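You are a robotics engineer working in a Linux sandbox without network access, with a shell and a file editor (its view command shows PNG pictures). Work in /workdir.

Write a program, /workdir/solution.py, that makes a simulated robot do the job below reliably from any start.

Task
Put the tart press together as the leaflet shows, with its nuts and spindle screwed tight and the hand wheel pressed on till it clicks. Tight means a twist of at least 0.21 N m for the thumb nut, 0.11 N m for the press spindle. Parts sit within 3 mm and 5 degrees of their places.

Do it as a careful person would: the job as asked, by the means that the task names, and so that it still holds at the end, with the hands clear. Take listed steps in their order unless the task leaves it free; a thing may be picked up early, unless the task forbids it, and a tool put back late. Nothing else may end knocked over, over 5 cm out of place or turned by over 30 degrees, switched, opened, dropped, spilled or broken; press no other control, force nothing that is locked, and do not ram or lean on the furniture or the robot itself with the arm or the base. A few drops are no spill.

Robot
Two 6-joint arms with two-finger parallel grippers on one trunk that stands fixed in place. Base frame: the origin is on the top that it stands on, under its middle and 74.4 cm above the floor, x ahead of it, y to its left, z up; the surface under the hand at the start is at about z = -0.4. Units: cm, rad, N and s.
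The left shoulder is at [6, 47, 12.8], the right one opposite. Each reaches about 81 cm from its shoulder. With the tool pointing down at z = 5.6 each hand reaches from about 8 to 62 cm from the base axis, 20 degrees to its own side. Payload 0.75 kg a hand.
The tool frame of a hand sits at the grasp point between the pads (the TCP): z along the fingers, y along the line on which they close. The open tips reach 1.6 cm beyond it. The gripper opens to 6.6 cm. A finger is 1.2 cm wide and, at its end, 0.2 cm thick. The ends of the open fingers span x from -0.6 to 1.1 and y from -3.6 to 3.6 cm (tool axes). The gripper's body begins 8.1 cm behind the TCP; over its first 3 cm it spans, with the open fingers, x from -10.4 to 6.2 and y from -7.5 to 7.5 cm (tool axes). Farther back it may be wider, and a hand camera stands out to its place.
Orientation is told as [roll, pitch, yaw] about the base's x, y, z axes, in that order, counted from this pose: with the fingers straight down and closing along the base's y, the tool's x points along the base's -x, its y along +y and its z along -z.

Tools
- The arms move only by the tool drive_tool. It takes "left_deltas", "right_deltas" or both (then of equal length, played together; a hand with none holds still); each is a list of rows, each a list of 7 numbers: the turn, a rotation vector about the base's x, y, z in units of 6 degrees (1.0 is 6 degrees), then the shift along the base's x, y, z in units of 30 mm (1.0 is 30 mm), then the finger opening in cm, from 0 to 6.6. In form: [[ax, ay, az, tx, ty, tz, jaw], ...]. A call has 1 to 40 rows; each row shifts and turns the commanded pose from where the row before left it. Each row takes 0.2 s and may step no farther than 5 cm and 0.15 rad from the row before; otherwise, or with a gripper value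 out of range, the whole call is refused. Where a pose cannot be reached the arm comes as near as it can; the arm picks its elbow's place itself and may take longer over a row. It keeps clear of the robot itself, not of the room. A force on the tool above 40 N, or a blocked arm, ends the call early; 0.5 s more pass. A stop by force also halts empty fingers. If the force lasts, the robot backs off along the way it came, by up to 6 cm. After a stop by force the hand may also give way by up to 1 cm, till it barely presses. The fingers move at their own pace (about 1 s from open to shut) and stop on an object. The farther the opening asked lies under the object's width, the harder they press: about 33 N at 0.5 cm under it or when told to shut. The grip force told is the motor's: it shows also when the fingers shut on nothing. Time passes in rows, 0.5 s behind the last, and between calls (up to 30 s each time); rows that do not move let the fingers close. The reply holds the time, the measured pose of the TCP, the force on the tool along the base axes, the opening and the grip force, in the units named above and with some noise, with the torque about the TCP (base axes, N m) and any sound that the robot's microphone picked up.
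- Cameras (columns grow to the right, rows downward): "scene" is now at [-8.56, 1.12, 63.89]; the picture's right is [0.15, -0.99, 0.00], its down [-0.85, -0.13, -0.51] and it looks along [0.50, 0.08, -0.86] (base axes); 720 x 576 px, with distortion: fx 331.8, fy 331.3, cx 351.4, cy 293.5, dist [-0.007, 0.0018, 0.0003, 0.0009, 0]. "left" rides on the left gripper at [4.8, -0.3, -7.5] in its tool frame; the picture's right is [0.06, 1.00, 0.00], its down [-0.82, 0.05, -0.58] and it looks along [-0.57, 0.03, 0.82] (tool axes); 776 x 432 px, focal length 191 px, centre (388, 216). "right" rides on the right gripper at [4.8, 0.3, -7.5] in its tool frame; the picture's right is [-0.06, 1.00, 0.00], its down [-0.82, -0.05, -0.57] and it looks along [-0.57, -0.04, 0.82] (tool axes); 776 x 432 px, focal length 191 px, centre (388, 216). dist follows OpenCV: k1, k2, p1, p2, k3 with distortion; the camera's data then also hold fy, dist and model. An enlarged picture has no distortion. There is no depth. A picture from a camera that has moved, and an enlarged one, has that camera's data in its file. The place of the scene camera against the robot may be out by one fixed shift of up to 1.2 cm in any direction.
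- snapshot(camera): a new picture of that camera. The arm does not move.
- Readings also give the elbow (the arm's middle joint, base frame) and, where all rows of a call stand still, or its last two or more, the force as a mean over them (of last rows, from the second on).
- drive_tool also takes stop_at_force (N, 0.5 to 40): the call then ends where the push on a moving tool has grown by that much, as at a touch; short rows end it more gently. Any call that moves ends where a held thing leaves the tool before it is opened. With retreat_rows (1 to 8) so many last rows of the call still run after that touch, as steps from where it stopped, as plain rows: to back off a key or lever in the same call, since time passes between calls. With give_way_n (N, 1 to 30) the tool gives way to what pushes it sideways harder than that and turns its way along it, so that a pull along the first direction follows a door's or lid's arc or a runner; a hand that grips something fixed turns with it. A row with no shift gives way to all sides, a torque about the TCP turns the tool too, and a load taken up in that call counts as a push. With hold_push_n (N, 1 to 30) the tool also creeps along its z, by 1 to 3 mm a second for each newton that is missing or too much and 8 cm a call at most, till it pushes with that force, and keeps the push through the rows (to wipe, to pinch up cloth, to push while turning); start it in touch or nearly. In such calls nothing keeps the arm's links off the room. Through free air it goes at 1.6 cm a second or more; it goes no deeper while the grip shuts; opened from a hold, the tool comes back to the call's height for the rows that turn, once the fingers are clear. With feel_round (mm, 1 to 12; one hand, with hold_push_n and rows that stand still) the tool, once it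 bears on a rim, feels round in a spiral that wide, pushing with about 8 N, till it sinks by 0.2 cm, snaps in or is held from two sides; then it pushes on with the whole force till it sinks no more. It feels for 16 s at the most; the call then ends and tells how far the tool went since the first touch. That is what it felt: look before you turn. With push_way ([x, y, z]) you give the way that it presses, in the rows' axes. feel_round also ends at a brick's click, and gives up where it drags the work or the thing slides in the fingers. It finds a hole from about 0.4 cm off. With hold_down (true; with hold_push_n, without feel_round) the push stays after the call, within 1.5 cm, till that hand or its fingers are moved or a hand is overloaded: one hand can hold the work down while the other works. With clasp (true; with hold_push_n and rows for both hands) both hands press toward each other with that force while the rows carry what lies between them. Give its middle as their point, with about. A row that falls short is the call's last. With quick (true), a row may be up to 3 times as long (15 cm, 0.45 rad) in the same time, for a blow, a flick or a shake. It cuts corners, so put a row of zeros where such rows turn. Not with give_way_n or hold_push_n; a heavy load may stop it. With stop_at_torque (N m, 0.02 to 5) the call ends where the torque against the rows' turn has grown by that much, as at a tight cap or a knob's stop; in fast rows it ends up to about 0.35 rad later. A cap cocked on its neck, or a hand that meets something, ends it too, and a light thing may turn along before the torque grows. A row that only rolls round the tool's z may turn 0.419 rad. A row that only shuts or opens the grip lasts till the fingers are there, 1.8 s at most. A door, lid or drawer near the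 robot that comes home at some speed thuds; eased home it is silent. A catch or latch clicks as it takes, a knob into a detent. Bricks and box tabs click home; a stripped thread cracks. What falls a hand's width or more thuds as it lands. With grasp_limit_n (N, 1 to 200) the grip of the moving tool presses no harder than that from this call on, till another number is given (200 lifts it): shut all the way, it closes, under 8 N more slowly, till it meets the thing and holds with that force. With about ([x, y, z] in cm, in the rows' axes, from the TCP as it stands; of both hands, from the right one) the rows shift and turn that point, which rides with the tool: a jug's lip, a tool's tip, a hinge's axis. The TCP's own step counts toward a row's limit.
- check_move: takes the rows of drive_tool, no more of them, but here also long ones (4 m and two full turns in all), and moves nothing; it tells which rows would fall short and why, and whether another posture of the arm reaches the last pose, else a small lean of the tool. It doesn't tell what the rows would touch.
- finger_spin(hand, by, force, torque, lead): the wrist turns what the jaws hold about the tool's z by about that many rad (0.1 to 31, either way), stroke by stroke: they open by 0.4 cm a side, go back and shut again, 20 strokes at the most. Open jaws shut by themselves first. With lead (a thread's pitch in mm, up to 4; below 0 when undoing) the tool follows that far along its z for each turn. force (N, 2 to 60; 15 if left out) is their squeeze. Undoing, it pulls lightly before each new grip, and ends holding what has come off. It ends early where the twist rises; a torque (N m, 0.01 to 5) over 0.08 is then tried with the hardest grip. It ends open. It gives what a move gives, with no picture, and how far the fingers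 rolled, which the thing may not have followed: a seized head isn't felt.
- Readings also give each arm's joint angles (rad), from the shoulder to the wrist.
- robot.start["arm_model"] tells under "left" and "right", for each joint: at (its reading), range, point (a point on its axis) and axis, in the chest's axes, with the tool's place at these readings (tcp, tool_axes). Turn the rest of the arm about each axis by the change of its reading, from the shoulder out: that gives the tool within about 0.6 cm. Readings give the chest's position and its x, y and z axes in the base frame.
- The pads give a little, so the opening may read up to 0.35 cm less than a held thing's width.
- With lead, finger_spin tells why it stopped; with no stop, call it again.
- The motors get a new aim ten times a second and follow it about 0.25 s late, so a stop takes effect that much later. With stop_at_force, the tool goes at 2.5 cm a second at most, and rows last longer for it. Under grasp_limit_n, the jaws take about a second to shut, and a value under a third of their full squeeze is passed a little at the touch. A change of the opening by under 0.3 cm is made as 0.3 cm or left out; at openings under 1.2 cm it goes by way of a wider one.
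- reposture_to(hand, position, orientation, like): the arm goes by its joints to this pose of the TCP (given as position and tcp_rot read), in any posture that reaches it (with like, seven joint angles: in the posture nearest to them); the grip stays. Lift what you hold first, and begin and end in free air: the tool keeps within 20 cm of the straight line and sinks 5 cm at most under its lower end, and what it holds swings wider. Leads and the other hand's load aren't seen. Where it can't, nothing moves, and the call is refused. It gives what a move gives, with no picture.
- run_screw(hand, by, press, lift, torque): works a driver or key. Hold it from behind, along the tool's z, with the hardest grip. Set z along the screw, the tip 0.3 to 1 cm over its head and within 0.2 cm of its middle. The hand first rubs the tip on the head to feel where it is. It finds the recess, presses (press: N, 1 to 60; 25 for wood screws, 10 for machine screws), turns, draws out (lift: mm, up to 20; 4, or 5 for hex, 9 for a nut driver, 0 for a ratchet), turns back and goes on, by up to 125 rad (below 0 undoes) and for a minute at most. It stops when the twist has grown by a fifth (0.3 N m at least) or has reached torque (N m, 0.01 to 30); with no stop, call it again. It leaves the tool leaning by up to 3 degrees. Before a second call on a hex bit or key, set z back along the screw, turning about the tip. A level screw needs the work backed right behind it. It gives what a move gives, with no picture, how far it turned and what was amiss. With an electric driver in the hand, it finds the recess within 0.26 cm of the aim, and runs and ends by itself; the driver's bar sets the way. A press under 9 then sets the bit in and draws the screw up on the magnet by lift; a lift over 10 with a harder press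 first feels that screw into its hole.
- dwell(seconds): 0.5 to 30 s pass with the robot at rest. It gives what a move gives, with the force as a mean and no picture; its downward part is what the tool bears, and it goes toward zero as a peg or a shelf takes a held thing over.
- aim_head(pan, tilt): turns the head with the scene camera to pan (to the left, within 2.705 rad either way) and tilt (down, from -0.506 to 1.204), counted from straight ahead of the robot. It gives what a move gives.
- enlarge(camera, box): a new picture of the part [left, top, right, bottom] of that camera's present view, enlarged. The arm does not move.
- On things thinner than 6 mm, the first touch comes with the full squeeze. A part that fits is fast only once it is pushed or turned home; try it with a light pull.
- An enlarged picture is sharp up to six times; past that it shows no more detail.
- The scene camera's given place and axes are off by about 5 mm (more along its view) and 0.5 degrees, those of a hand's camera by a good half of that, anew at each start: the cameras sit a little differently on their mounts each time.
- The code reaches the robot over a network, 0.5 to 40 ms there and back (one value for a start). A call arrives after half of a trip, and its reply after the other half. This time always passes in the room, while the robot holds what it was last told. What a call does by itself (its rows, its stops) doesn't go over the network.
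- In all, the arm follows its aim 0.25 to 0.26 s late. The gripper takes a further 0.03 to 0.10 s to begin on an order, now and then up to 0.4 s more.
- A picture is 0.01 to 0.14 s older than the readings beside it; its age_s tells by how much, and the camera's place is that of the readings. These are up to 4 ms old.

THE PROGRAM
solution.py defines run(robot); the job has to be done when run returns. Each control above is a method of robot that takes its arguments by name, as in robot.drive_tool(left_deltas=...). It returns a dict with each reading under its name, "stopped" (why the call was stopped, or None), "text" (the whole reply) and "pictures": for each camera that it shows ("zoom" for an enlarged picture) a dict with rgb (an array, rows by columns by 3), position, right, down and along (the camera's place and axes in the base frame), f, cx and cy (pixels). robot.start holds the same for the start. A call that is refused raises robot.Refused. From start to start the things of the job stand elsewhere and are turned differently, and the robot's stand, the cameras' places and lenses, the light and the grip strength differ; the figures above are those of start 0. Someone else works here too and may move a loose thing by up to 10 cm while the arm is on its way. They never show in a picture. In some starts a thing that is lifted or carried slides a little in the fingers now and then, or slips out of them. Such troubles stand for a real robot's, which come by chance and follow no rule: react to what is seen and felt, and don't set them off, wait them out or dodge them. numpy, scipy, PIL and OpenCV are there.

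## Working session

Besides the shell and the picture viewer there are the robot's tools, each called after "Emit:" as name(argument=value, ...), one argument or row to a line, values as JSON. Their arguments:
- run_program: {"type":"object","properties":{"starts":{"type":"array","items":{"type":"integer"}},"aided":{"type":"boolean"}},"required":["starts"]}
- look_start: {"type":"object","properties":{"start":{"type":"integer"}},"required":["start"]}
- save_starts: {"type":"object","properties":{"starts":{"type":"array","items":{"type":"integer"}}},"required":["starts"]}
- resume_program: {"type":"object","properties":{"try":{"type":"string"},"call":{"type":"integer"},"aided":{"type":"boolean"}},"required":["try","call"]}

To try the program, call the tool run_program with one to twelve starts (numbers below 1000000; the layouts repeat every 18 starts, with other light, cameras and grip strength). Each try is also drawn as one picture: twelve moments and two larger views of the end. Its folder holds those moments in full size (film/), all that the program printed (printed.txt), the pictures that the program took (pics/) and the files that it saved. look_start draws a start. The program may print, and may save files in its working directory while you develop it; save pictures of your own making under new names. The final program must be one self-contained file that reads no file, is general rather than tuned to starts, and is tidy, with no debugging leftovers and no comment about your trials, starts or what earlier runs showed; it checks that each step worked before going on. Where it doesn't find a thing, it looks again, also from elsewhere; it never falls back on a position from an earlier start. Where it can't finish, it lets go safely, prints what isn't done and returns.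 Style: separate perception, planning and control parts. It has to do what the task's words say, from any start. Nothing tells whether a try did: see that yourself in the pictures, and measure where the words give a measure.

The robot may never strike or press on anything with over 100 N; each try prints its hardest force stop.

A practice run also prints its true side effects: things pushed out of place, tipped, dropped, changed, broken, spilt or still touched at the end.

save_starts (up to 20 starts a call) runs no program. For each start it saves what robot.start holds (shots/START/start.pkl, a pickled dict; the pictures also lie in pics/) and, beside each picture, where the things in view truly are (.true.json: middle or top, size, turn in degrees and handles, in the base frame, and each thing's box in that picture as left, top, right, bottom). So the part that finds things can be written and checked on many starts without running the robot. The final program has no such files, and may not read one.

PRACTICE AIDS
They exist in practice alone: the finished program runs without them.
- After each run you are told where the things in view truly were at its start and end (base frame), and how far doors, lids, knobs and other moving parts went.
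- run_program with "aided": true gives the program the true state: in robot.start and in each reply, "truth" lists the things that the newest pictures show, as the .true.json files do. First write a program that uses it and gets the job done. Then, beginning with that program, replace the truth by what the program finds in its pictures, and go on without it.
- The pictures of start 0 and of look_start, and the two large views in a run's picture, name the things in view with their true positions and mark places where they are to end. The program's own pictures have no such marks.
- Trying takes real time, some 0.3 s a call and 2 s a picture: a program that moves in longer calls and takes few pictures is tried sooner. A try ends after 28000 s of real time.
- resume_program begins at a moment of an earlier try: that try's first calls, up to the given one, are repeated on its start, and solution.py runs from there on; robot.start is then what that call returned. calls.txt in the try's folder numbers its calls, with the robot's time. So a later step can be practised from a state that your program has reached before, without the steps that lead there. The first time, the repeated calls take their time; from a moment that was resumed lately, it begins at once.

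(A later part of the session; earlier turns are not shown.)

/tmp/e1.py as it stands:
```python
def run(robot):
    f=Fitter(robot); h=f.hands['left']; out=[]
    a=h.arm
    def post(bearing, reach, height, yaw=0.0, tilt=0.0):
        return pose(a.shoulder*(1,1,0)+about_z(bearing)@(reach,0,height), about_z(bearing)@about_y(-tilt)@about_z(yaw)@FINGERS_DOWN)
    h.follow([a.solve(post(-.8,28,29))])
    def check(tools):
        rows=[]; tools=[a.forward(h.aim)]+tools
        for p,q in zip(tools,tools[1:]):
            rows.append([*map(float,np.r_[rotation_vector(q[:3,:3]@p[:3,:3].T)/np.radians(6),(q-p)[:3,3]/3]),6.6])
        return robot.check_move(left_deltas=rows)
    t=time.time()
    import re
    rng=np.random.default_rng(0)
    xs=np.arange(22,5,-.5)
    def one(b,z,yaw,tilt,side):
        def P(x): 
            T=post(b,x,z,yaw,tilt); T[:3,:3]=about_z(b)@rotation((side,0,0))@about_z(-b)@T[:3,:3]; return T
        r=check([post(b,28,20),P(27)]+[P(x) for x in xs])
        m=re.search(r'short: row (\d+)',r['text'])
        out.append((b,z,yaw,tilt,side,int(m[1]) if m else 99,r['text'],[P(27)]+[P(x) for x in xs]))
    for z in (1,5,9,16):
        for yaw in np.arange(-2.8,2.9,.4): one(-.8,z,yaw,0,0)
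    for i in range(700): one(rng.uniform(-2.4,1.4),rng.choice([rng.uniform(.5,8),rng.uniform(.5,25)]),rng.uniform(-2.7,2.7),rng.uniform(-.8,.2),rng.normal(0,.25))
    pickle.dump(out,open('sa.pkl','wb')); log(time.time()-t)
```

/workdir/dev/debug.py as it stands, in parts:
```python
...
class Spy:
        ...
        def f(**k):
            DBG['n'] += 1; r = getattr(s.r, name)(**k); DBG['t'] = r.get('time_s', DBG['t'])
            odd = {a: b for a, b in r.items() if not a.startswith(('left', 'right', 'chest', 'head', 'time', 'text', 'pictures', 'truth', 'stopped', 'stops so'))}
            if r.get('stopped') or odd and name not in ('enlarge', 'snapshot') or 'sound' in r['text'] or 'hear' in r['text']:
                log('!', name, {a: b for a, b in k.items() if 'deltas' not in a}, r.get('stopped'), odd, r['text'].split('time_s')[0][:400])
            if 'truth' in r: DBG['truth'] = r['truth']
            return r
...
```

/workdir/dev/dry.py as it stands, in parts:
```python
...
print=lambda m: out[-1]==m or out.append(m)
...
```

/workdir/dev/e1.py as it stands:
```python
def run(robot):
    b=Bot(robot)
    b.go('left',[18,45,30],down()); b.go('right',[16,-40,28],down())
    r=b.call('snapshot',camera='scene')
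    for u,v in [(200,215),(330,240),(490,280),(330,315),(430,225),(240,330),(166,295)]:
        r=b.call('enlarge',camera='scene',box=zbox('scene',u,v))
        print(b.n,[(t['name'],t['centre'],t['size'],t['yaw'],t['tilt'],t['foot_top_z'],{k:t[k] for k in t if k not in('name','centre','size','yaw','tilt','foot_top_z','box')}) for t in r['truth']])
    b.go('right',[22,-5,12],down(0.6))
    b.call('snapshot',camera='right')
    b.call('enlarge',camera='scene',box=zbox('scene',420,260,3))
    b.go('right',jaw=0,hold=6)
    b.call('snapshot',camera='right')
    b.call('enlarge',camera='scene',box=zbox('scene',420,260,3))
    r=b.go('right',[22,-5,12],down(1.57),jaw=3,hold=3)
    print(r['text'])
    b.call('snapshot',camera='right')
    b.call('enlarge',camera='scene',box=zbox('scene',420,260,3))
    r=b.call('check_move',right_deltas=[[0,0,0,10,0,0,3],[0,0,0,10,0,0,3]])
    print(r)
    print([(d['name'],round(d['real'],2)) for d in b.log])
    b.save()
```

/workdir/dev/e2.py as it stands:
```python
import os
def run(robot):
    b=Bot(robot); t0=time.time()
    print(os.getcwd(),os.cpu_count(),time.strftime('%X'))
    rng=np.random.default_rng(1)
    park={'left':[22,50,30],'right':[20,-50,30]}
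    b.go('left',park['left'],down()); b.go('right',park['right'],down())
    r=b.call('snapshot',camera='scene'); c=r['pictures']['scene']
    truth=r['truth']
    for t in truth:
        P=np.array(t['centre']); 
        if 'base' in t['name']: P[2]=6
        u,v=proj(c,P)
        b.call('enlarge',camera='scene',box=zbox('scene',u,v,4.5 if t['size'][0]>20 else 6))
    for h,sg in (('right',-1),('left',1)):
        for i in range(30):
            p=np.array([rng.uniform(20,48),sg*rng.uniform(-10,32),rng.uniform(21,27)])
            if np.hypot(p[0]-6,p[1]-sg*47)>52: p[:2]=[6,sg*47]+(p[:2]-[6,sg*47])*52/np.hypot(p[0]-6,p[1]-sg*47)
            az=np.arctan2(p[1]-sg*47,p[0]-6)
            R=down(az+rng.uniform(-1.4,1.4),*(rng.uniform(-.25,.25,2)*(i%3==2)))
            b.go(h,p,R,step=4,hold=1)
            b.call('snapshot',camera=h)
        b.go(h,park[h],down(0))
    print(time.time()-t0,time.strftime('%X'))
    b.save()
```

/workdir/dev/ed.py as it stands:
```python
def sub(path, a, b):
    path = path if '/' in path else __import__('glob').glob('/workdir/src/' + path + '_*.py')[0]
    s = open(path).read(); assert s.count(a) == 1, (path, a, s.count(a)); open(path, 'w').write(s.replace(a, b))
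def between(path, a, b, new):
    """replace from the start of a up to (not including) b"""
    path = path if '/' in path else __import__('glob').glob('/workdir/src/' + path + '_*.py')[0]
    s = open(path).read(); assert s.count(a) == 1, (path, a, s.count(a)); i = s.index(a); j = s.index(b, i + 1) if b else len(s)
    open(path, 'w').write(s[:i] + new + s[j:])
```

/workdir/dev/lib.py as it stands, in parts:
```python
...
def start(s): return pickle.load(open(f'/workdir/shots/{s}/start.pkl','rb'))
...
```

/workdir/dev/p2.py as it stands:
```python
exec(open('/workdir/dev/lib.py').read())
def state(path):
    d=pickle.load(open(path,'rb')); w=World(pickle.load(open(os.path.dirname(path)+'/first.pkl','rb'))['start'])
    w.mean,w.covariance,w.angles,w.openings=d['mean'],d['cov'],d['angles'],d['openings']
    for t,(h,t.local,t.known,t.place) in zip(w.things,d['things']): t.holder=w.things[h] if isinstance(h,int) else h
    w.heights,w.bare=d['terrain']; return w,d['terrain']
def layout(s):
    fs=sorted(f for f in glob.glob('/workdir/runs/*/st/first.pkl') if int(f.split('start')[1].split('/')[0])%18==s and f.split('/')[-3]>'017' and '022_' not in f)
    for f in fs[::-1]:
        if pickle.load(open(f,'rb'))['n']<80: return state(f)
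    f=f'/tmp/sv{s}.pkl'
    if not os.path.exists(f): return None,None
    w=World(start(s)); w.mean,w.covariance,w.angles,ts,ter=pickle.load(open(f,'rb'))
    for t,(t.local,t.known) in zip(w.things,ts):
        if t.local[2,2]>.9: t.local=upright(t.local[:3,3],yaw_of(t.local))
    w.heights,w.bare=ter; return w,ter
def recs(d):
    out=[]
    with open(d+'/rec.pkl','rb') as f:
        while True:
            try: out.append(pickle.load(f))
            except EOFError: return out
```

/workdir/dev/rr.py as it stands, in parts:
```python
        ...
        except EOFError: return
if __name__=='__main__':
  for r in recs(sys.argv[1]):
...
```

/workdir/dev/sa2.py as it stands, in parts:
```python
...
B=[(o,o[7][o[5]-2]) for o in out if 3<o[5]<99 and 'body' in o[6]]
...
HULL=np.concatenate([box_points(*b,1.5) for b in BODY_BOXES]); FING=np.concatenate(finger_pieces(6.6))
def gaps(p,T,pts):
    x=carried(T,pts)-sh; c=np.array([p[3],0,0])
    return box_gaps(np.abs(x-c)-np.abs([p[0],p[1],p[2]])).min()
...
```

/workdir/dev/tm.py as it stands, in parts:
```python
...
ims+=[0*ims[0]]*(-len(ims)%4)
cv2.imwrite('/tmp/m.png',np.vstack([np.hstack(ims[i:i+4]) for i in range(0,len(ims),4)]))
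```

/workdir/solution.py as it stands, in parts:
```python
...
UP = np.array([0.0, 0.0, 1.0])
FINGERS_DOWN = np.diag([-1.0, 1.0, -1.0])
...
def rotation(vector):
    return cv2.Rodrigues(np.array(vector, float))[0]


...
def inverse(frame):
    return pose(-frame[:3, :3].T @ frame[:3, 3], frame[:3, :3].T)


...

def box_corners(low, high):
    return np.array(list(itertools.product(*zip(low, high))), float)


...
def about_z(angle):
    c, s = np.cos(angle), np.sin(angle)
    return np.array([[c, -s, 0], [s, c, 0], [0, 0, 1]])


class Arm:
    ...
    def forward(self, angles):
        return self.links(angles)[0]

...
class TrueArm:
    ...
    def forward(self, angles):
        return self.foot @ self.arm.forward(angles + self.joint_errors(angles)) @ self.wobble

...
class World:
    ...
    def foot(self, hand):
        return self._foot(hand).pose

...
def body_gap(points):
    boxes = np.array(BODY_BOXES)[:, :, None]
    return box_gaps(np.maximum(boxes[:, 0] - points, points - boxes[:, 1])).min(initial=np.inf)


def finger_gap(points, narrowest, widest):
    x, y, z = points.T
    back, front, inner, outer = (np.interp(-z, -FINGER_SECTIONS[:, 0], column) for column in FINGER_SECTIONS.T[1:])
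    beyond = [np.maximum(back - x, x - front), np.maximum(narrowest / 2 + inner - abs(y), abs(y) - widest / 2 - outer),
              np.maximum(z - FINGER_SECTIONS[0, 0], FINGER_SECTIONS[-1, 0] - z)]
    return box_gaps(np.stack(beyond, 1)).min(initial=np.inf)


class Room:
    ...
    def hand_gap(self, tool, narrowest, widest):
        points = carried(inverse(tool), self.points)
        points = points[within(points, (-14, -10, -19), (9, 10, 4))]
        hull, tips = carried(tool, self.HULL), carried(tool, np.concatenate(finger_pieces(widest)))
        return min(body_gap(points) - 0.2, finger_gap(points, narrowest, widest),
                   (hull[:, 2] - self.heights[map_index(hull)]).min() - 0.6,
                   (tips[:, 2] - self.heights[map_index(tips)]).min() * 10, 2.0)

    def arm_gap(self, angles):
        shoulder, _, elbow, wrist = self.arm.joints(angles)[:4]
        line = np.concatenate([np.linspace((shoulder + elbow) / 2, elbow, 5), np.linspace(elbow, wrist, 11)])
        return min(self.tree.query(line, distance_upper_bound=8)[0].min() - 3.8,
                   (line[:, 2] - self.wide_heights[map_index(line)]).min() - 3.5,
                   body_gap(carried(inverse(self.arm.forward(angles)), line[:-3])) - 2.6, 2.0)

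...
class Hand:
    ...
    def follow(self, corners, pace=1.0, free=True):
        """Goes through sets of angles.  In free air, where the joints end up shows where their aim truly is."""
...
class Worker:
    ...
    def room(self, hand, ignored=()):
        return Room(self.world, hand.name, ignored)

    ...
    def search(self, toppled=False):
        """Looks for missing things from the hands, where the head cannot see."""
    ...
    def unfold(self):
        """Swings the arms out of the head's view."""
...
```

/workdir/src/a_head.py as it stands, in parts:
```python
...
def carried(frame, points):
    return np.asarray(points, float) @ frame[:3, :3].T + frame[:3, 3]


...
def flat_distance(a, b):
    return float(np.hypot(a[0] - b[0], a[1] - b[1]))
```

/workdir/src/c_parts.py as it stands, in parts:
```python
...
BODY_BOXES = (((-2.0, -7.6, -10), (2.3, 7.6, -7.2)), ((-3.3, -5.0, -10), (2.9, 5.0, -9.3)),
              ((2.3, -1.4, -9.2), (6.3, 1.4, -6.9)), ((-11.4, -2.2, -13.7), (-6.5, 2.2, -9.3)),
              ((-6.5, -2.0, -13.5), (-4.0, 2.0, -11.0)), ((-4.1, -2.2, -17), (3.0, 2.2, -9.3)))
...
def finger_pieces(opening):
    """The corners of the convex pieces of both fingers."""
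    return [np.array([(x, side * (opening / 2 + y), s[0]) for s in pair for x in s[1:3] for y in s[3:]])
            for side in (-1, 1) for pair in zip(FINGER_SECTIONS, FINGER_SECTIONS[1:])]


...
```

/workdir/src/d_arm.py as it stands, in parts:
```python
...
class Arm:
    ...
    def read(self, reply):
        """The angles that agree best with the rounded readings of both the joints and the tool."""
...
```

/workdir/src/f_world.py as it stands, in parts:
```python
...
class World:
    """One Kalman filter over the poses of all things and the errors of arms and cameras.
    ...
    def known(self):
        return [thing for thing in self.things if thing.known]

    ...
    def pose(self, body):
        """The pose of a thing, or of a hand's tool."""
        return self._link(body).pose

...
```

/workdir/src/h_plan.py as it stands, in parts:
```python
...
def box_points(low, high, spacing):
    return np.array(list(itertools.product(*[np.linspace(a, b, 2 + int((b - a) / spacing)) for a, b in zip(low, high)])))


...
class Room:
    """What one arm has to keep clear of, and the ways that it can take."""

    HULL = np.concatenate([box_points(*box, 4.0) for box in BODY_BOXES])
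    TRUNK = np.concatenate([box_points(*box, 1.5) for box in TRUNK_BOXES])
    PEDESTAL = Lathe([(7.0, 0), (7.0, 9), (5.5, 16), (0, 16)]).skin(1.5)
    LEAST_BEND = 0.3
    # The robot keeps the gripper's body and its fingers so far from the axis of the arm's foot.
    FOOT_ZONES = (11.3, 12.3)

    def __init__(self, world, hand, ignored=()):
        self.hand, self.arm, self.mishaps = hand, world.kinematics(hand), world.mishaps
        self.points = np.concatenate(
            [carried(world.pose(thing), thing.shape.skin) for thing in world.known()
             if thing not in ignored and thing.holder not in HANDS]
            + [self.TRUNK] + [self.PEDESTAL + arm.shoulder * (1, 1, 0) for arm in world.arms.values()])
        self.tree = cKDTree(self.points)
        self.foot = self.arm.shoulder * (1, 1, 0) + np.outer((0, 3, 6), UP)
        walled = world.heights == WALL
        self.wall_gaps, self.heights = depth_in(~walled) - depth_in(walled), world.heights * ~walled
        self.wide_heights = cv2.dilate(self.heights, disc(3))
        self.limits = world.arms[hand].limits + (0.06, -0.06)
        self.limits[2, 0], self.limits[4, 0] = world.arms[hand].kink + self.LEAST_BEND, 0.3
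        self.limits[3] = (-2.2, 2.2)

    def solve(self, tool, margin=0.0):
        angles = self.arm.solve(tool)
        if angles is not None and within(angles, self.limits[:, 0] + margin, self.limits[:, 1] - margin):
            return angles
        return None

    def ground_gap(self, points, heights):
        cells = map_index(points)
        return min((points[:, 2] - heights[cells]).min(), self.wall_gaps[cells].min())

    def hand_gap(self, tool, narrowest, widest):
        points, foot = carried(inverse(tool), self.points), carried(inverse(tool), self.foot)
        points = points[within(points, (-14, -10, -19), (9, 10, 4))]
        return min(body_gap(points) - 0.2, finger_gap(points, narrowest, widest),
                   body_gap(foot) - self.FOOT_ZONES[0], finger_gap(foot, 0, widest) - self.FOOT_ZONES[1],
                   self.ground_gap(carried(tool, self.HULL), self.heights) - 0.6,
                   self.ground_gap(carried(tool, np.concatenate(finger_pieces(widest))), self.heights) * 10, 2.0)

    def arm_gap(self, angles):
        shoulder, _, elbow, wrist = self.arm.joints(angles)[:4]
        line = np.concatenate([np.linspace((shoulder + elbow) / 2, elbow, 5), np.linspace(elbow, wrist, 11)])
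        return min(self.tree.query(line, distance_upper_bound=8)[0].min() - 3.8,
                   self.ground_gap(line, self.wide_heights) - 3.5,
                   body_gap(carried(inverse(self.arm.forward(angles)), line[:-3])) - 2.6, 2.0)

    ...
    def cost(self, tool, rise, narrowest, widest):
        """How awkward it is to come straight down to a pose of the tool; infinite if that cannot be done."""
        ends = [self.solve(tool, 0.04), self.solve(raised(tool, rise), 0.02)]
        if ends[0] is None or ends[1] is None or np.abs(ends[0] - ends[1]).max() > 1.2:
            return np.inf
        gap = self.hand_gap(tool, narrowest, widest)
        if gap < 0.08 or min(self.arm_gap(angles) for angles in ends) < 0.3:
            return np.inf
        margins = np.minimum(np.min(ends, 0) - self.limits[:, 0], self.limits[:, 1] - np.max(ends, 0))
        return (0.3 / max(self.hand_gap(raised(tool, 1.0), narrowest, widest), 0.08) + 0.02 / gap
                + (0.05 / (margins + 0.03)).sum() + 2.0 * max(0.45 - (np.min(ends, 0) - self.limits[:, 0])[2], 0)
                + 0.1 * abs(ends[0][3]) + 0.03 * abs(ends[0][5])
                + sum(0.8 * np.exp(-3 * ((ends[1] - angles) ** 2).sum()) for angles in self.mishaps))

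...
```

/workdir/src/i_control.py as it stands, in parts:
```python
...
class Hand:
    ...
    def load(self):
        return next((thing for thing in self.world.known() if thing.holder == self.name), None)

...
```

```bash
cd /workdir && sed -i 's/^P=print/def ts(s,*a):\n    s.in_doubt=False\nFitter.take_stock=ts\nP=print/' dev/dry.py && (python dev/dry.py 6 1 > /tmp/d1.txt 2>&1 & python dev/dry.py 2 3 0 > /tmp/d2.txt 2>&1; wait); cat /tmp/d1.txt /tmp/d2.txt; python - <<'E'
exec(open('/workdir/dev/p2.py').read())
for s in range(18):
    w,_=layout(s)
    print(s,[(t.kind,h[0],round(flat_distance(w.pose(t)[:3,3],a.shoulder),1),w.pose(t)[:2,3].round(1).tolist()) for t in w.known() for h,a in w.arms.items() if flat_distance(w.pose(t)[:3,3],a.shoulder)<19.5],[(t.kind,round(flat_distance(w.pose(t)[:3,3],(0,0)),1)) for t in w.known() if flat_distance(w.pose(t)[:3,3],(0,0))<14])
E
```

```text
6 4s FAIL  pegL0 Setback: the peg offers no grasp. Setback: no peg is to be seen.
1 43s FAIL  pegR0 pegL0 dieL0 dieR24 tinR0 tinR24 sprR12 Setback: there is no free way for the right arm. sprR12 sprR0 sprL0 plaL12 busR12 busL0 punR12 punR0 punL0 barL0 briL12 nutL0 nutR0 (lean0 5.2) Setback: the nut offers no grasp. Setback: no nut is to be seen.
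2 51s OK  pegL0 pegL0 dieL0 dieR0 dieL0 tinL12 tinR0 tinL0 sprR0 sprL0 sprR9 sprL0 plaL12 busL0 busL0 punL0 punR0 punL0 barL0 briL0 nutL0 (lean0 5.2) nutL0 (lean0 5.2) spiL26!4.2 spiL0 (lean0 5.2) wheR0 wheL0
3 42s OK  pegL0 pegL0 dieR0 dieR24 tinL0 tinR24 sprR12 sprR0 sprL0 plaL0 busR24 busL0 punR12 punR9 punL0 barL0 briL0 nutL24 (lean0 5.2) nutL0 (lean0 5.2) spiL56 spiL0 (lean0 5.2) wheR24
0 60s OK  pegL0 pegL24 dieL0 dieR0 dieL0 tinL24 tinR0 tinL0 sprR9 sprL24 sprR0 sprL0 plaL0 busL12 busL0 punR0 punL0 punR0 punL0 barL0 briL0 nutL12 (lean5 5.2) nutL0 (lean0 5.2) spiL34!3.6 spiL0 (lean0 5.2) wheR0 wheL0
0 [('punch', 'r', 19.4, [9.9, -28.0]), ('nut', 'l', 15.1, [21.1, 46.3])] []
1 [('spring', 'r', 15.8, [15.6, -34.4]), ('plate', 'l', 18.2, [22.0, 38.4]), ('nut', 'l', 11.8, [7.5, 35.3])] [('bush', 11.2)]
2 [('plate', 'l', 18.7, [23.9, 41.7]), ('nut', 'l', 16.8, [17.7, 34.9])] [('bush', 11.8)]
3 [] [('tin', 11.3)]
4 [('peg', 'l', 17.2, [20.4, 37.6])] [('wheel', 12.3)]
5 [('spindle', 'l', 15.4, [10.9, 32.4])] [('peg', 12.6)]
6 [('peg', 'l', 11.9, [11.8, 36.6]), ('punch', 'r', 17.5, [15.4, -32.2])] [('bush', 7.8)]
7 [('die', 'r', 19.3, [16.4, -30.8]), ('plate', 'l', 19.4, [22.3, 36.5]), ('spindle', 'l', 17.4, [8.3, 29.7])] []
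8 [('punch', 'r', 18.3, [19.1, -34.2]), ('nut', 'l', 18.4, [10.2, 29.1])] []
9 [] []
10 [] [('tin', 13.1)]
11 [] []
12 [('punch', 'r', 16.1, [19.5, -38.2])] [('bush', 8.9)]
13 [('nut', 'l', 17.4, [16.2, 32.9])] [('die', 12.7)]
14 [('plate', 'l', 15.6, [20.9, 51.6])] [('punch', 11.2)]
15 [('plate', 'l', 14.7, [7.2, 32.4])] [('spring', 11.4)]
16 [('die', 'r', 15.7, [15.5, -34.5]), ('bar', 'l', 17.8, [10.0, 29.6]), ('bridge', 'l', 19.2, [25.1, 45.0])] []
17 [('plate', 'l', 15.3, [19.3, 54.6]), ('spindle', 'l', 18.3, [11.9, 29.7])] []
```

```bash
cd /workdir && cat > dev/sa3.py <<'E'
exec(open('/workdir/dev/sa2.py').read().split('def gaps')[0].replace('print(','(lambda *a:0)('))
from scipy.spatial import ConvexHull
from scipy.optimize import least_squares
PTS=[box_points(*b,1.0) for b in BODY_BOXES]+[np.concatenate([np.linspace(p[i],p[i+4],6) for p in finger_pieces(6.6) for i in range(4)])]
X=[np.array([carried(T,P)-sh for o,T in B]).astype(np.float32) for P in PTS]
ang=np.arange(0,6.28,np.pi/12)
def parts(p):
    a,b,back,R,H,z0=p[:6]
    V=np.r_[[(x,y,z) for x in(-back,a) for y in(-b,b) for z in(-5,z0)],np.c_[R*np.cos(ang),R*np.sin(ang),H+0*ang]]
    E=np.unique(ConvexHull(V).equations.round(5),axis=0).astype(np.float32)
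    return np.array([(x@E[:,:3].T+E[:,3]).max(2).min(1) for x in X]).T.astype(float)
def res(p):
    g=parts(p)-np.array([p[6],p[6],p[7],p[8],p[8],p[6],p[9]]); return g.min(1)
if __name__=='__main__':
  p0=np.array([10.2,10.2,20,6,8,.5,1,1,1,1])
  r=least_squares(lambda p:np.r_[res(p),(p-p0)*.2],p0,loss='soft_l1',f_scale=.2,diff_step=1e-2,max_nfev=15); print(r.x,np.percentile(res(r.x),[0,1,5,25,50,75,95,99,100]))
  g=parts(r.x); e=res(r.x); print(np.bincount(g.argmin(1)))
  a=layout(0)[0].arms['left']
  for i in np.argsort(-e)[:14]: print(e[i].round(1),g[i].round(1),np.round(B[i][0][:5],2),round(flat_distance(B[i][1][:3,3],sh),1),a.solve(B[i][1]))
E
python dev/sa3.py
```

```text
[ 9.73  7.25  9.13 10.23 10.34  3.71 -0.26 -0.82 -0.46  0.14] [-2.03 -1.44 -0.94 -0.33  0.01  0.3   1.22  3.9   6.48]
[ 65   1  34   8   0   0 524]
6.5 [13.7 15.6 12.3 19.6 20.2 15.8  6.6] [-0.64 19.03 -1.36  0.01 -0.42] 6.0 [ 0.32 -0.9   2.43 -0.27  1.95  2.26]
5.6 [12.5 14.  14.7 10.7 14.4 13.9  5.8] [-0.37 17.97  1.13 -0.12 -0.45] 5.5 [ 0.46 -0.84  2.46 -0.22  1.93 -0.3 ]
5.2 [12.2 14.2 11.3 18.2 18.9 14.6  5.3] [-1.11 17.95 -0.9   0.13 -0.4 ] 7.5 [-0.1  -0.94  2.48 -0.34  1.86  1.83]
4.1 [ 9.4 12.3 12.9 12.7 14.9 13.7  4.3] [ 0.95 17.8  -0.26  0.    0.56] 5.5 [-0.14 -0.82  2.49  0.27  1.97 -0.79]
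3.9 [11.3 13.5 10.8 16.7 17.6 13.9  4.1] [ 1.36 16.68  1.42 -0.11  0.32] 5.5 [ 0.67 -0.92  2.5   0.18  1.85 -2.1 ]
3.9 [12.9 15.  12.6 15.  16.7 15.   4. ] [-0.8 16.  -2.   0.   0. ] 5.5 [-0.8  -1.11  2.53  0.    1.72  2.  ]
3.9 [12.9 15.  12.6 15.  16.7 15.   4. ] [-0.8 16.  -1.2  0.   0. ] 5.5 [-0.8  -1.11  2.53  0.    1.72  1.2 ]
3.9 [12.9 15.  12.6 15.  16.7 15.   4. ] [-0.8 16.   1.2  0.   0. ] 5.5 [-0.8  -1.11  2.53  0.    1.72 -1.2 ]
3.9 [12.9 15.  12.6 15.  16.7 15.   4. ] [-0.8 16.   1.6  0.   0. ] 5.5 [-0.8  -1.11  2.53  0.    1.72 -1.6 ]
3.9 [12.9 15.  12.6 15.  16.7 15.   4. ] [-0.8 16.  -1.6  0.   0. ] 5.5 [-0.8  -1.11  2.53  0.    1.72  1.6 ]
3.8 [12.1 14.3 11.7 15.9 17.2 14.5  3.9] [-2.29 16.22  1.46  0.08  0.14] 6.0 [-2.86 -1.12  2.53  0.17  1.73 -2.  ]
3.6 [ 9.2 10.4 12.2  6.4 10.1 10.2  3.8] [-1.47 15.88 -1.55  0.11  0.65] 9.0 [-2.53 -0.72  2.55  0.42  1.83  0.53]
3.3 [ 9.5 12.3 10.8 15.3 16.4 13.3  3.4] [ 0.18 16.76 -1.57 -0.4  -0.2 ] 5.5 [ 0.45 -0.74  2.45 -0.08  1.87  1.88]
2.6 [ 7.4 10.  11.5  9.5 11.9 11.1  2.7] [-2.38 16.13 -1.05 -0.61  0.03] 5.5 [-2.41 -0.6   2.45  0.01  1.89  1.01]
```

```bash
cd /workdir && cat > dev/sa4.py <<'E'
__name__='x'
exec(open('/workdir/dev/sa3.py').read())
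# carve: all hand points of poses that were accepted
ok=[o[7][o[5]-3] for o in out if 3<o[5]<99]+[o[7][-1] for o in out if o[5]==99]
ims=[]
for name,P in (('body',np.concatenate(PTS[:-1])),('fing',PTS[-1])):
    x=np.concatenate([carried(T,P)-sh for T in ok]); row=[]
    for lo,hi in ((0,2),(2,5),(5,7.5),(7.5,9),(9,11),(11,14)):
        im=np.zeros((260,260,3),np.uint8); y=x[(x[:,2]>=lo)&(x[:,2]<hi)]
        for k in range(-15,16,5): im[130+8*k]=im[:,130+8*k]=60
        for p in y[np.abs(y[:,:2]).max(1)<16]: cv2.circle(im,(int(130-8*p[1]),int(130-8*p[0])),1,(0,255,0),-1)
        cv2.putText(im,f'{name} {lo}-{hi}',(3,250),0,.5,(255,255,255),1); row.append(im)
    ims.append(np.hstack(row))
cv2.imwrite('/tmp/m.png',np.vstack(ims))
E
python dev/sa4.py
```

```text
(no output)
```

View /tmp/m.png

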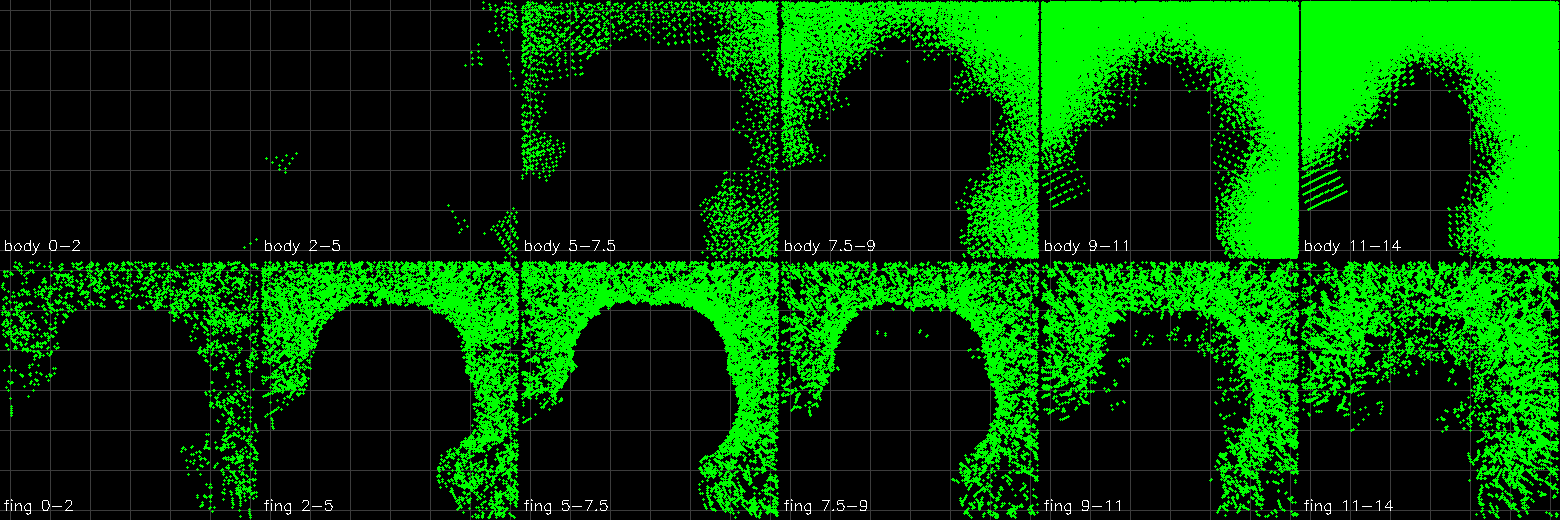

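```bash
cd /workdir && cat > dev/sa5.py <<'E'
__name__='x'
exec(open('/workdir/dev/sa3.py').read())
B=[(o,T) for o,T in B if o[1]<13]
X=[np.array([carried(T,P)-sh for o,T in B]).astype(np.float32) for P in (np.concatenate(PTS[:3]),PTS[3],PTS[-1])]
def parts(p):
    C=p[:9].reshape(3,3); C=np.r_[C,C*(1,-1,1)].astype(np.float32)
    return np.array([np.min([np.linalg.norm(x-c,axis=2).min(1) for c in C],0) for x in X]).T.astype(float)
def res(p): return (parts(p)-p[9:]).min(1)
p0=np.array([-2,5,5,5,3.5,5,1.5,4,4,6.3,6.3,6.3])
r=least_squares(lambda p:np.r_[res(p),(p-p0)*.1],p0,loss='soft_l1',f_scale=.2,diff_step=1e-2,max_nfev=25); print(r.x,np.percentile(res(r.x),[0,1,5,25,50,75,95,99,100]))
g=parts(r.x); e=res(r.x); print(np.bincount((g-r.x[9:]).argmin(1)))
a=layout(0)[0].arms['left']
for i in np.argsort(-e)[:10]: print(e[i].round(1),g[i].round(1),np.round(B[i][0][:5],2),round(flat_distance(B[i][1][:3,3],sh),1),a.solve(B[i][1]))
E
python dev/sa5.py
```

```text
[-2.02  4.57  5.88  4.34  2.95  5.52  2.01  2.96  4.79  5.74  4.39  6.46] [-2.61 -1.89 -0.71 -0.2   0.    0.22  0.54  0.88  2.04]
[ 48   2 539]
2.0 [ 9.  19.3  8.5] [-2.34  8.69 -0.51  0.07 -0.32] 14.0 [-1.88 -0.63  2.65 -0.34  1.23  1.09]
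1.6 [11.3 19.4  8. ] [-2.24  6.97 -1.01 -0.14  0.49] 16.5 [-2.69 -0.26  2.51  0.39  1.27  0.33]
1.5 [12.2 12.8  8. ] [-2.36  2.7   2.54 -0.73 -0.15] 13.5 [-2.28  0.12  2.4  -0.06  1.36 -2.36]
1.1 [14.3 16.   7.6] [-2.27  8.25  2.7  -0.61  0.01] 13.0 [-2.28 -0.16  2.41  0.    1.51 -2.71]
1.1 [11.3 11.9  7.5] [-2.36  3.5   2.48 -0.55 -0.13] 13.5 [-2.26 -0.05  2.48 -0.07  1.28 -2.31]
0.9 [ 7.5 17.6  7.3] [-2.32  2.27 -0.81  0.13 -0.15] 18.0 [-2.14 -0.39  2.73 -0.26  0.71  1.18]
0.9 [8.1 5.4 7.3] [-0.8  1.  -2.8  0.   0. ] 16.0 [-0.8  -0.34  2.74  0.    0.74  2.8 ]
0.8 [ 6.6 14.7  7.8] [ 0.46  1.03 -1.58  0.09  0.35] 19.5 [ 0.1  -0.18  2.66  0.52  0.77  0.83]
0.8 [9.  7.4 7.3] [-2.21  4.82  2.69  0.08 -0.15] 15.0 [-1.99 -0.57  2.73 -0.2   0.94 -2.36]
0.8 [ 6.6 19.3  9.9] [-2.15  2.13 -0.38  0.17  0.21] 18.5 [-2.41 -0.36  2.74  0.39  0.7  -0.16]
```

```bash
cd /workdir && python - <<'E'
exec(open('dev/ed.py').read())
sub('h','''    # The robot keeps the gripper's body and its fingers so far from the axis of the arm's foot.
    FOOT_ZONES = (11.3, 12.3)
''','')
sub('h','''        self.foot = self.arm.shoulder * (1, 1, 0) + np.outer((0, 3, 6), UP)
''','')
sub('h','''        points, foot = carried(inverse(tool), self.points), carried(inverse(tool), self.foot)
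''','''        points = carried(inverse(tool), self.points)
''')
sub('h','''                   body_gap(foot) - self.FOOT_ZONES[0], finger_gap(foot, 0, widest) - self.FOOT_ZONES[1],
''','')
sub('h','''    def arm_gap(self, angles):''','''    def zone_gap(self, angles):
        """How far the hand is from where the robot would hold it back, going by its motors."""
        arm = self.arm.arm
        centres = carried(inverse(arm.forward(angles)), FOOT_ZONE + arm.shoulder * (1, 1, 0))
        return min(body_gap(centres) + 0.7, finger_gap(centres, 0, 6.6)) - ZONE_RADIUS

    def arm_gap(self, angles):''')
sub('h','''self.ground_gap(line, self.wide_heights) - 3.5,''','''self.ground_gap(line, self.wide_heights) - 3.5, self.zone_gap(angles),''')
sub('c','''

def box_corners(''','''# The robot keeps its hands out of these balls round the foot of each arm.
FOOT_ZONE, ZONE_RADIUS = np.array([(-2, -4.6, 5.8), (-2, 4.6, 5.8), (4.3, -3, 5.5), (4.3, 3, 5.5)]), 6.8


def box_corners(''')
s=open('/tmp/e1.py').read()
s=s[:s.index('    import re')]+'''    import re
    rng=np.random.default_rng(0); f.unfold(); h.follow([a.solve(post(-1.1,32,29))])
    def first(r):
        m=re.search(r'short: row (\\d+)',r['text']); return int(m[1]) if m else 99
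    xs=np.arange(18,1,-.5)
    while len(out)<500:
        b,z,yaw,tilt,side=rng.uniform(-.9,1.9),rng.choice([rng.uniform(.5,8),rng.uniform(.5,32)]),rng.uniform(-2.5,2.5),rng.normal(0.1,.3),rng.normal(0,.25)
        R=about_z(-1.5)@rotation((side,-tilt,0))@about_z(yaw)@FINGERS_DOWN
        T=[pose(about_z(b)@(x,0,z),R) for x in np.r_[22,xs]]
        if any(a.solve(t) is None for t in T): continue
        r=check([post(-1.2,36,26)]+T); out.append((b,z,yaw,tilt,side,first(r),r['text'],T))
    pickle.dump(out,open('sa.pkl','wb')); out=[]
    while len(out)<400:
        q=np.array([-.6,rng.uniform(-1.1,1.1),rng.uniform(.5,2.9),rng.normal(0,.7),rng.uniform(.3,2.15),rng.uniform(-3,3)]); T=a.forward(q)
        if T[2,2]>-.4 or not 0<T[2,3]<35 or abs(q[3])>2.2 or f.room(h).arm_gap(q)>1.9: continue
        Q=np.linspace(h.aim,q,41)[1:]
        try: r=check([a.forward(x) for x in Q])
        except robot.Refused: continue
        out.append((first(r),r['text'],Q))
    pickle.dump(out,open('sb.pkl','wb'))
'''
open('/tmp/e2.py','w').write(s)
E
cat src/*.py > solution.py; echo "RESUME=None" >> solution.py; cat dev/debug.py /tmp/e2.py >> solution.py
```

```text
(no output)
```

Emit:
run_program(
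  starts=[0],
)

```text
start 0: the program ran to its end; ended at 33 s after 904 calls; force stops 0; side effects: none; picture: runs/035_start0/film.png
truly, at the start (base frame, cm): tart press base middle [39.3, 13.4, 7.9], turned -93.0 degrees; centring peg middle [48.9, 22.4, 0.4], turned 146.0 degrees; cup die middle [25.4, -15.6, 0.9], turned 173.0 degrees; fluted tart tin middle [47.6, -21.2, 0.6], turned -179.0 degrees; pillar spring middle [50.8, -14.0, 3.1], turned 16.0 degrees; guide bush middle [20.6, 16.3, 0.7], turned 64.0 degrees; shell punch middle [34.9, -15.5, 2.3], turned -53.0 degrees; centring peg middle [41.4, -6.4, 0.4], turned -138.0 degrees; cup die middle [25.7, 6.0, 0.9], turned 112.0 degrees; fluted tart tin middle [49.2, -1.5, 0.6], turned 118.0 degrees; pillar spring middle [27.5, -22.5, 3.1], turned 85.0 degrees; guide bush middle [17.6, 7.3, 0.7], turned 20.0 degrees; shell punch middle [9.9, -28.0, 2.3], turned 97.0 degrees; punch plate middle [16.9, 26.2, 0.2], turned 160.0 degrees; pressure bar middle [47.8, 37.3, 0.2], turned 132.0 degrees; press bridge middle [38.1, 40.4, 0.8], turned -89.0 degrees
truly, at the end (base frame, cm): tart press base middle [39.3, 13.4, 7.9], turned -93.0 degrees; centring peg middle [48.9, 22.4, 0.4], turned 146.0 degrees; cup die middle [25.4, -15.6, 0.9], turned 173.0 degrees; fluted tart tin middle [47.6, -21.2, 0.6], turned -179.0 degrees; pillar spring middle [50.8, -14.0, 3.1], turned 16.0 degrees; guide bush middle [20.6, 16.3, 0.7], turned 64.0 degrees; shell punch middle [34.9, -15.5, 2.3], turned -53.0 degrees; centring peg middle [41.4, -6.4, 0.4], turned -138.0 degrees; cup die middle [25.7, 6.0, 0.9], turned 112.0 degrees; fluted tart tin middle [49.2, -1.5, 0.6], turned 118.0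 degrees; pillar spring middle [27.5, -22.5, 3.1], turned 85.0 degrees; guide bush middle [17.6, 7.3, 0.7], turned 20.0 degrees; shell punch middle [9.9, -28.0, 2.3], turned 97.0 degrees; punch plate middle [16.9, 26.2, 0.2], turned 160.0 degrees; pressure bar middle [47.8, 37.3, 0.2], turned 132.0 degrees; press bridge middle [38.1, 40.4, 0.8], turned -89.0 degrees
```

```bash
cd /workdir && cat > dev/sa6.py <<'E'
exec(open('/workdir/dev/p2.py').read())
import re
w=World(start(0)); room=Room(w,'left'); a=w.arms['left']
def why(t): return re.sub(r'[\d.]+','',t.split('(')[-1].split(';')[0])
def G(q): return np.array([room.arm_gap(q),room.hand_gap(room.arm.forward(q),0,6.6)])
out=pickle.load(open('/workdir/runs/035_start0/sb.pkl','rb')); print(collections.Counter(why(o[1]) for o in out))
F=sorted([(G(o[2][o[0]-1]).min(),o[2][o[0]-1],why(o[1])) for o in out if o[0]<99],key=lambda x:-x[0])
print(np.percentile([f[0] for f in F],[5,25,50,75,95]))
for f in F[:12]: print(round(f[0],1),f[1],f[2][-20:])
for run in ('034','035'):
    out=pickle.load(open(f'/workdir/runs/{run}_start0/sa.pkl','rb')); print(collections.Counter(why(o[6]) for o in out))
    F=sorted([(G(a.solve(o[7][o[5]-2])).min(),o) for o in out if 3<o[5]<99 and 'body' in o[6]],key=lambda x:-x[0]); print(np.percentile([f[0] for f in F],[5,25,50,75,95]))
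    for g,o in F[:6]: print(round(g,1),o[7][o[5]-2][:3,3],a.solve(o[7][o[5]-2]))
PTS=[box_points(*b,1.0) for b in BODY_BOXES]+[np.concatenate([np.linspace(p[i],p[i+4],6) for p in finger_pieces(6.6) for i in range(4)])]
ok=[o[7][o[5]-3] for o in out if 3<o[5]<99]+[o[7][-1] for o in out if o[5]==99]
ims=[]
for name,P in (('body',np.concatenate(PTS[:-1])),('fing',PTS[-1])):
    x=np.concatenate([carried(T,P) for T in ok]); row=[]
    for lo,hi in ((0,3),(3,7),(7,12),(12,17),(17,24),(24,32)):
        im=np.zeros((260,260,3),np.uint8); y=x[(x[:,2]>=lo)&(x[:,2]<hi)]
        for k in range(-15,16,5): im[130+8*k]=im[:,130+8*k]=60
        for p in y[np.abs(y[:,:2]).max(1)<16]: cv2.circle(im,(int(130-8*p[1]),int(130-8*p[0])),1,(0,255,0),-1)
        cv2.putText(im,f'{name} {lo}-{hi}',(3,250),0,.5,(255,255,255),1); row.append(im)
    ims.append(np.hstack(row))
cv2.imwrite('/tmp/m.png',np.vstack(ims))
E
python dev/sa6.py
```

```text
Counter({'every row is in reach': 202, "row : the arm would meet the robot's body": 198})
[-2.47 -1.48 -0.79  0.08  0.76]
2.0 [-0.61 -0.76  2.72 -0.73  1.45 -2.75] eet the robot's body
1.7 [-0.71 -0.86  2.5  -0.44  1.95  2.15] eet the robot's body
1.6 [-0.61 -0.37  2.42  0.2   2.08  0.52] eet the robot's body
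1.4 [-0.69 -0.84  2.46 -0.28  2.   -1.58] eet the robot's body
1.4 [-0.7  -0.77  2.44 -0.14  2.01 -0.12] eet the robot's body
1.3 [-0.66 -0.58  2.62 -0.61  1.87  2.32] eet the robot's body
1.3 [-0.67 -0.49  2.51 -0.44  1.94  2.22] eet the robot's body
1.1 [-0.75 -0.72  2.43  0.14  1.98  0.53] eet the robot's body
0.9 [-0.72 -0.82  2.44  0.13  2.03  1.05] eet the robot's body
0.8 [-0.61 -0.13  2.51  0.02  1.13 -2.26] eet the robot's body
0.8 [-0.71 -0.14  2.51 -0.27  1.3  -1.63] eet the robot's body
0.8 [-0.71 -0.83  2.47 -0.21  2.   -0.17] eet the robot's body
Counter({"row : the arm would meet the robot's body": 633, 'every row is in reach': 113, ' is at the shoulder)': 14})
[-10.41  -1.16  -0.37   0.14   0.72]
1.9 [-3.74 36.95  8.69] [-1.88 -0.63  2.65 -0.34  1.23  1.09]
1.8 [10.83 43.45 19.03] [ 0.32 -0.9   2.43 -0.27  1.95  2.26]
1.5 [-4.24 34.07  6.97] [-2.69 -0.26  2.51  0.39  1.27  0.33]
1.1 [21.4  51.36  6.56] [ 0.42 -0.47  2.6  -0.13  1.08 -1.64]
1.0 [ 9.34 40.29 17.95] [-0.1  -0.94  2.48 -0.34  1.86  1.83]
1.0 [12.07 59.62  3.58] [ 1.32 -0.26  2.6  -0.16  1.11  2.76]
Counter({"row : the arm would meet the robot's body": 442, 'every row is in reach': 54, ' is at the shoulder)': 3, "row : the arm can't take that pose from this posture": 1})
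[-8.27 -1.72 -1.24 -0.81  0.14]
1.2 [-0.54  7.98  5.13] [-1.69  0.04  2.3  -0.42  0.24  1.23]
1.2 [1.38 8.89 4.58] [-1.74  0.05  2.24  0.23  0.44  1.11]
1.2 [0.86 8.96 5.  ] [-1.66  0.07  2.18 -0.17  0.55 -1.82]
0.8 [0.77 8.97 3.9 ] [-1.91  0.12  2.21  0.75  0.59 -2.08]
0.7 [7.22 4.49 3.97] [-1.42  0.15  2.28 -1.44  0.26  0.44]
0.7 [5.54 6.44 2.39] [-1.58  0.22  2.04 -0.01  0.63 -0.06]
```

View /tmp/m.png

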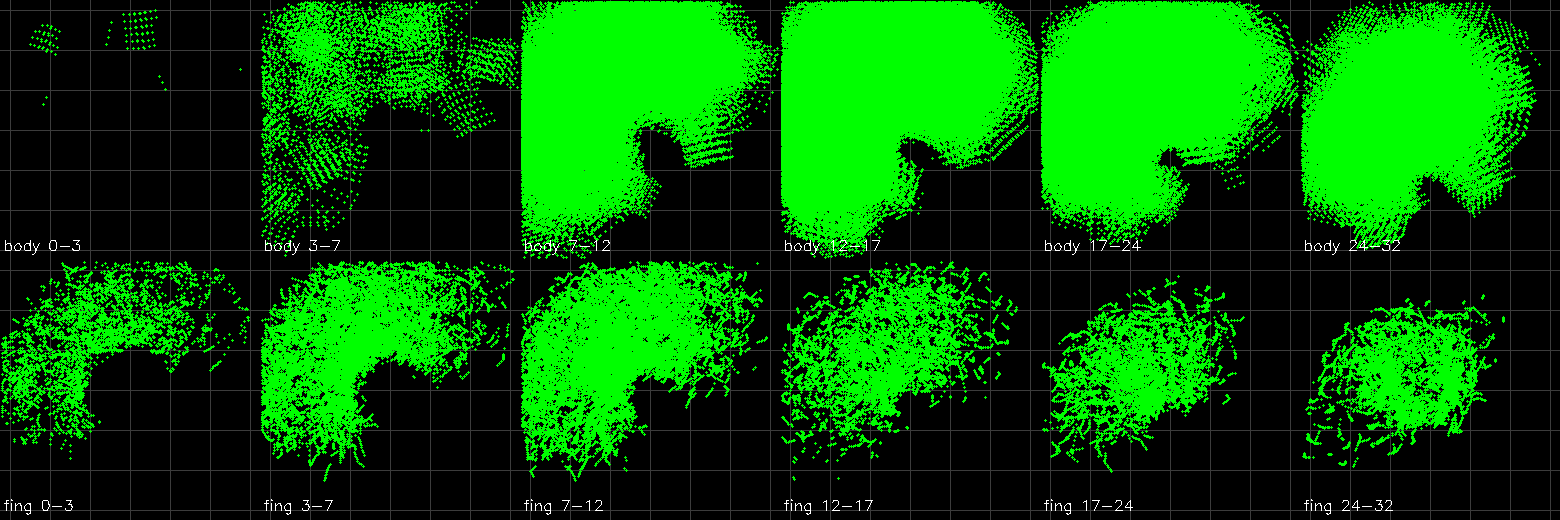

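```bash
cd /workdir && python - <<'E'
exec(open('dev/ed.py').read())
sub('h','''        gap = self.hand_gap(tool, narrowest, widest)
        if gap < 0.08 or min(self.arm_gap(angles) for angles in ends) < 0.3:
            return np.inf
''','''        gap = self.hand_gap(tool, narrowest, widest)
        arm_gap = min(map(self.arm_gap, ends)) if gap > 0.08 else 0.0
        if arm_gap < 0.3:
            return np.inf
''')
sub('h','''                + 0.1 * abs(ends[0][3]) + 0.03 * abs(ends[0][5])
''','''                + 0.1 * abs(ends[0][3]) + 0.03 * abs(ends[0][5]) + 1.5 * max(1.3 - arm_gap, 0)
''')
E
(python dev/dry.py 6 1 14 17 7 > /tmp/d1.txt 2>&1 & python dev/dry.py 15 0 5 12 16 > /tmp/d2.txt 2>&1; wait); cat /tmp/d1.txt /tmp/d2.txt
```

```text
6 4s FAIL  pegL0 Setback: the peg offers no grasp. Setback: no peg is to be seen.
1 43s FAIL  pegR0 pegL0 dieL0 dieR24 tinR0 tinR24 sprR12 Setback: there is no free way for the right arm. sprR12 sprR0 sprL0 plaL12 busR12 busL0 punR12 punR0 punL0 barL0 briL12 nutL0 nutR0 (lean0 5.2) Setback: the nut offers no grasp. Setback: no nut is to be seen.
14 46s OK  pegL0 pegL0 dieL24 dieR0 dieL0 tinL24 tinR45 tinL0 sprL12 sprL0 plaL36!3.6 plaL0 busL0 busR0 busL0 punL12 punL0 barL0 briL0 nutL0 (lean0 5.2) nutL0 (lean0 5.2) spiL35!3.8 spiL0 (lean0 5.2) wheR9 wheL0
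17 52s OK  pegL0 pegL0 dieL0 dieR0 dieL0 tinL24 tinR0 tinL0 sprL24 sprR9 sprL0 plaL27 plaL0 busL12 busL0 punR24 punR18 punL0 barL0 briL0 nutL12 (lean0 5.2) nutL0 (lean0 5.2) spiL11 spiL20!5.2 spiL0 (lean0 5.2) wheR0 wheL0
7 79s OK  pegR0 pegL0 pegL0 dieR0 dieL0 dieR0 dieL0 tinR0 tinL0 tinL0 sprR24 sprR0 sprL0 plaL0 busR24 busR0 busL0 punR18 punL0 punR0 punL0 barL0 briL0 nutL12 (lean2 5.2) nutL0 (lean0 5.2) spiL37 spiL27!4.6 spiL0 (lean0 5.2) wheR9 wheL12
15 49s OK  pegR0 pegL0 dieR0 dieR24 tinL0 tinR24 sprR12 sprR0 sprL0 plaL45!4.6 plaL0 busL24 busR0 busL0 punR12 punR0 punL0 barL0 briL0 nutL24 (lean0 5.2) nutL0 (lean0 5.2) spiL55 spiL0 (lean0 5.2) wheR24
0 59s OK  pegL0 pegL24 dieL0 dieR0 dieL0 tinL24 tinR0 tinL0 sprR9 sprL24 sprR0 sprL0 plaL0 busL12 busL0 punR0 punL0 punR0 punL0 barL0 briL0 nutL12 (lean5 5.2) nutL0 (lean0 5.2) spiL34!3.6 spiL0 (lean0 5.2) wheR0 wheL0
5 43s OK  pegL0 pegL0 dieL0 dieR24 tinR0 tinR24 sprR12 sprR0 sprL0 plaL0 busR12 busL12 punR24 punL12 barL0 briL0 nutL24 (lean0 5.2) nutL0 (lean0 5.2) spiL55 spiL12 (lean0 5.2) wheR0 wheL12
12 61s OK  pegL24 pegL0 dieL12 dieL24 tinL24 tinR0 tinL0 sprR24 sprR0 sprL0 plaL0 busR24 busL12 punR0 punL12 punR0 punL0 barL0 briL0 nutL24 (lean11 5.2) nutL0 (lean0 5.2) spiL11 spiL27!4.6 spiL12 (lean0 5.2) wheR0 wheL12
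16 67s OK  pegL0 pegL0 dieR36 dieL0 dieR9 dieL0 tinR0 tinL0 tinR0 tinL0 sprL24 sprR0 sprL0 plaL0 busL12 busR0 busL0 punL24 punR0 punL0 barL0 briL0 nutL12 (lean3 5.2) nutL0 (lean0 5.2) spiL2 spiL20!5.2 spiL0 (lean0 5.2) wheR0 wheL0
```

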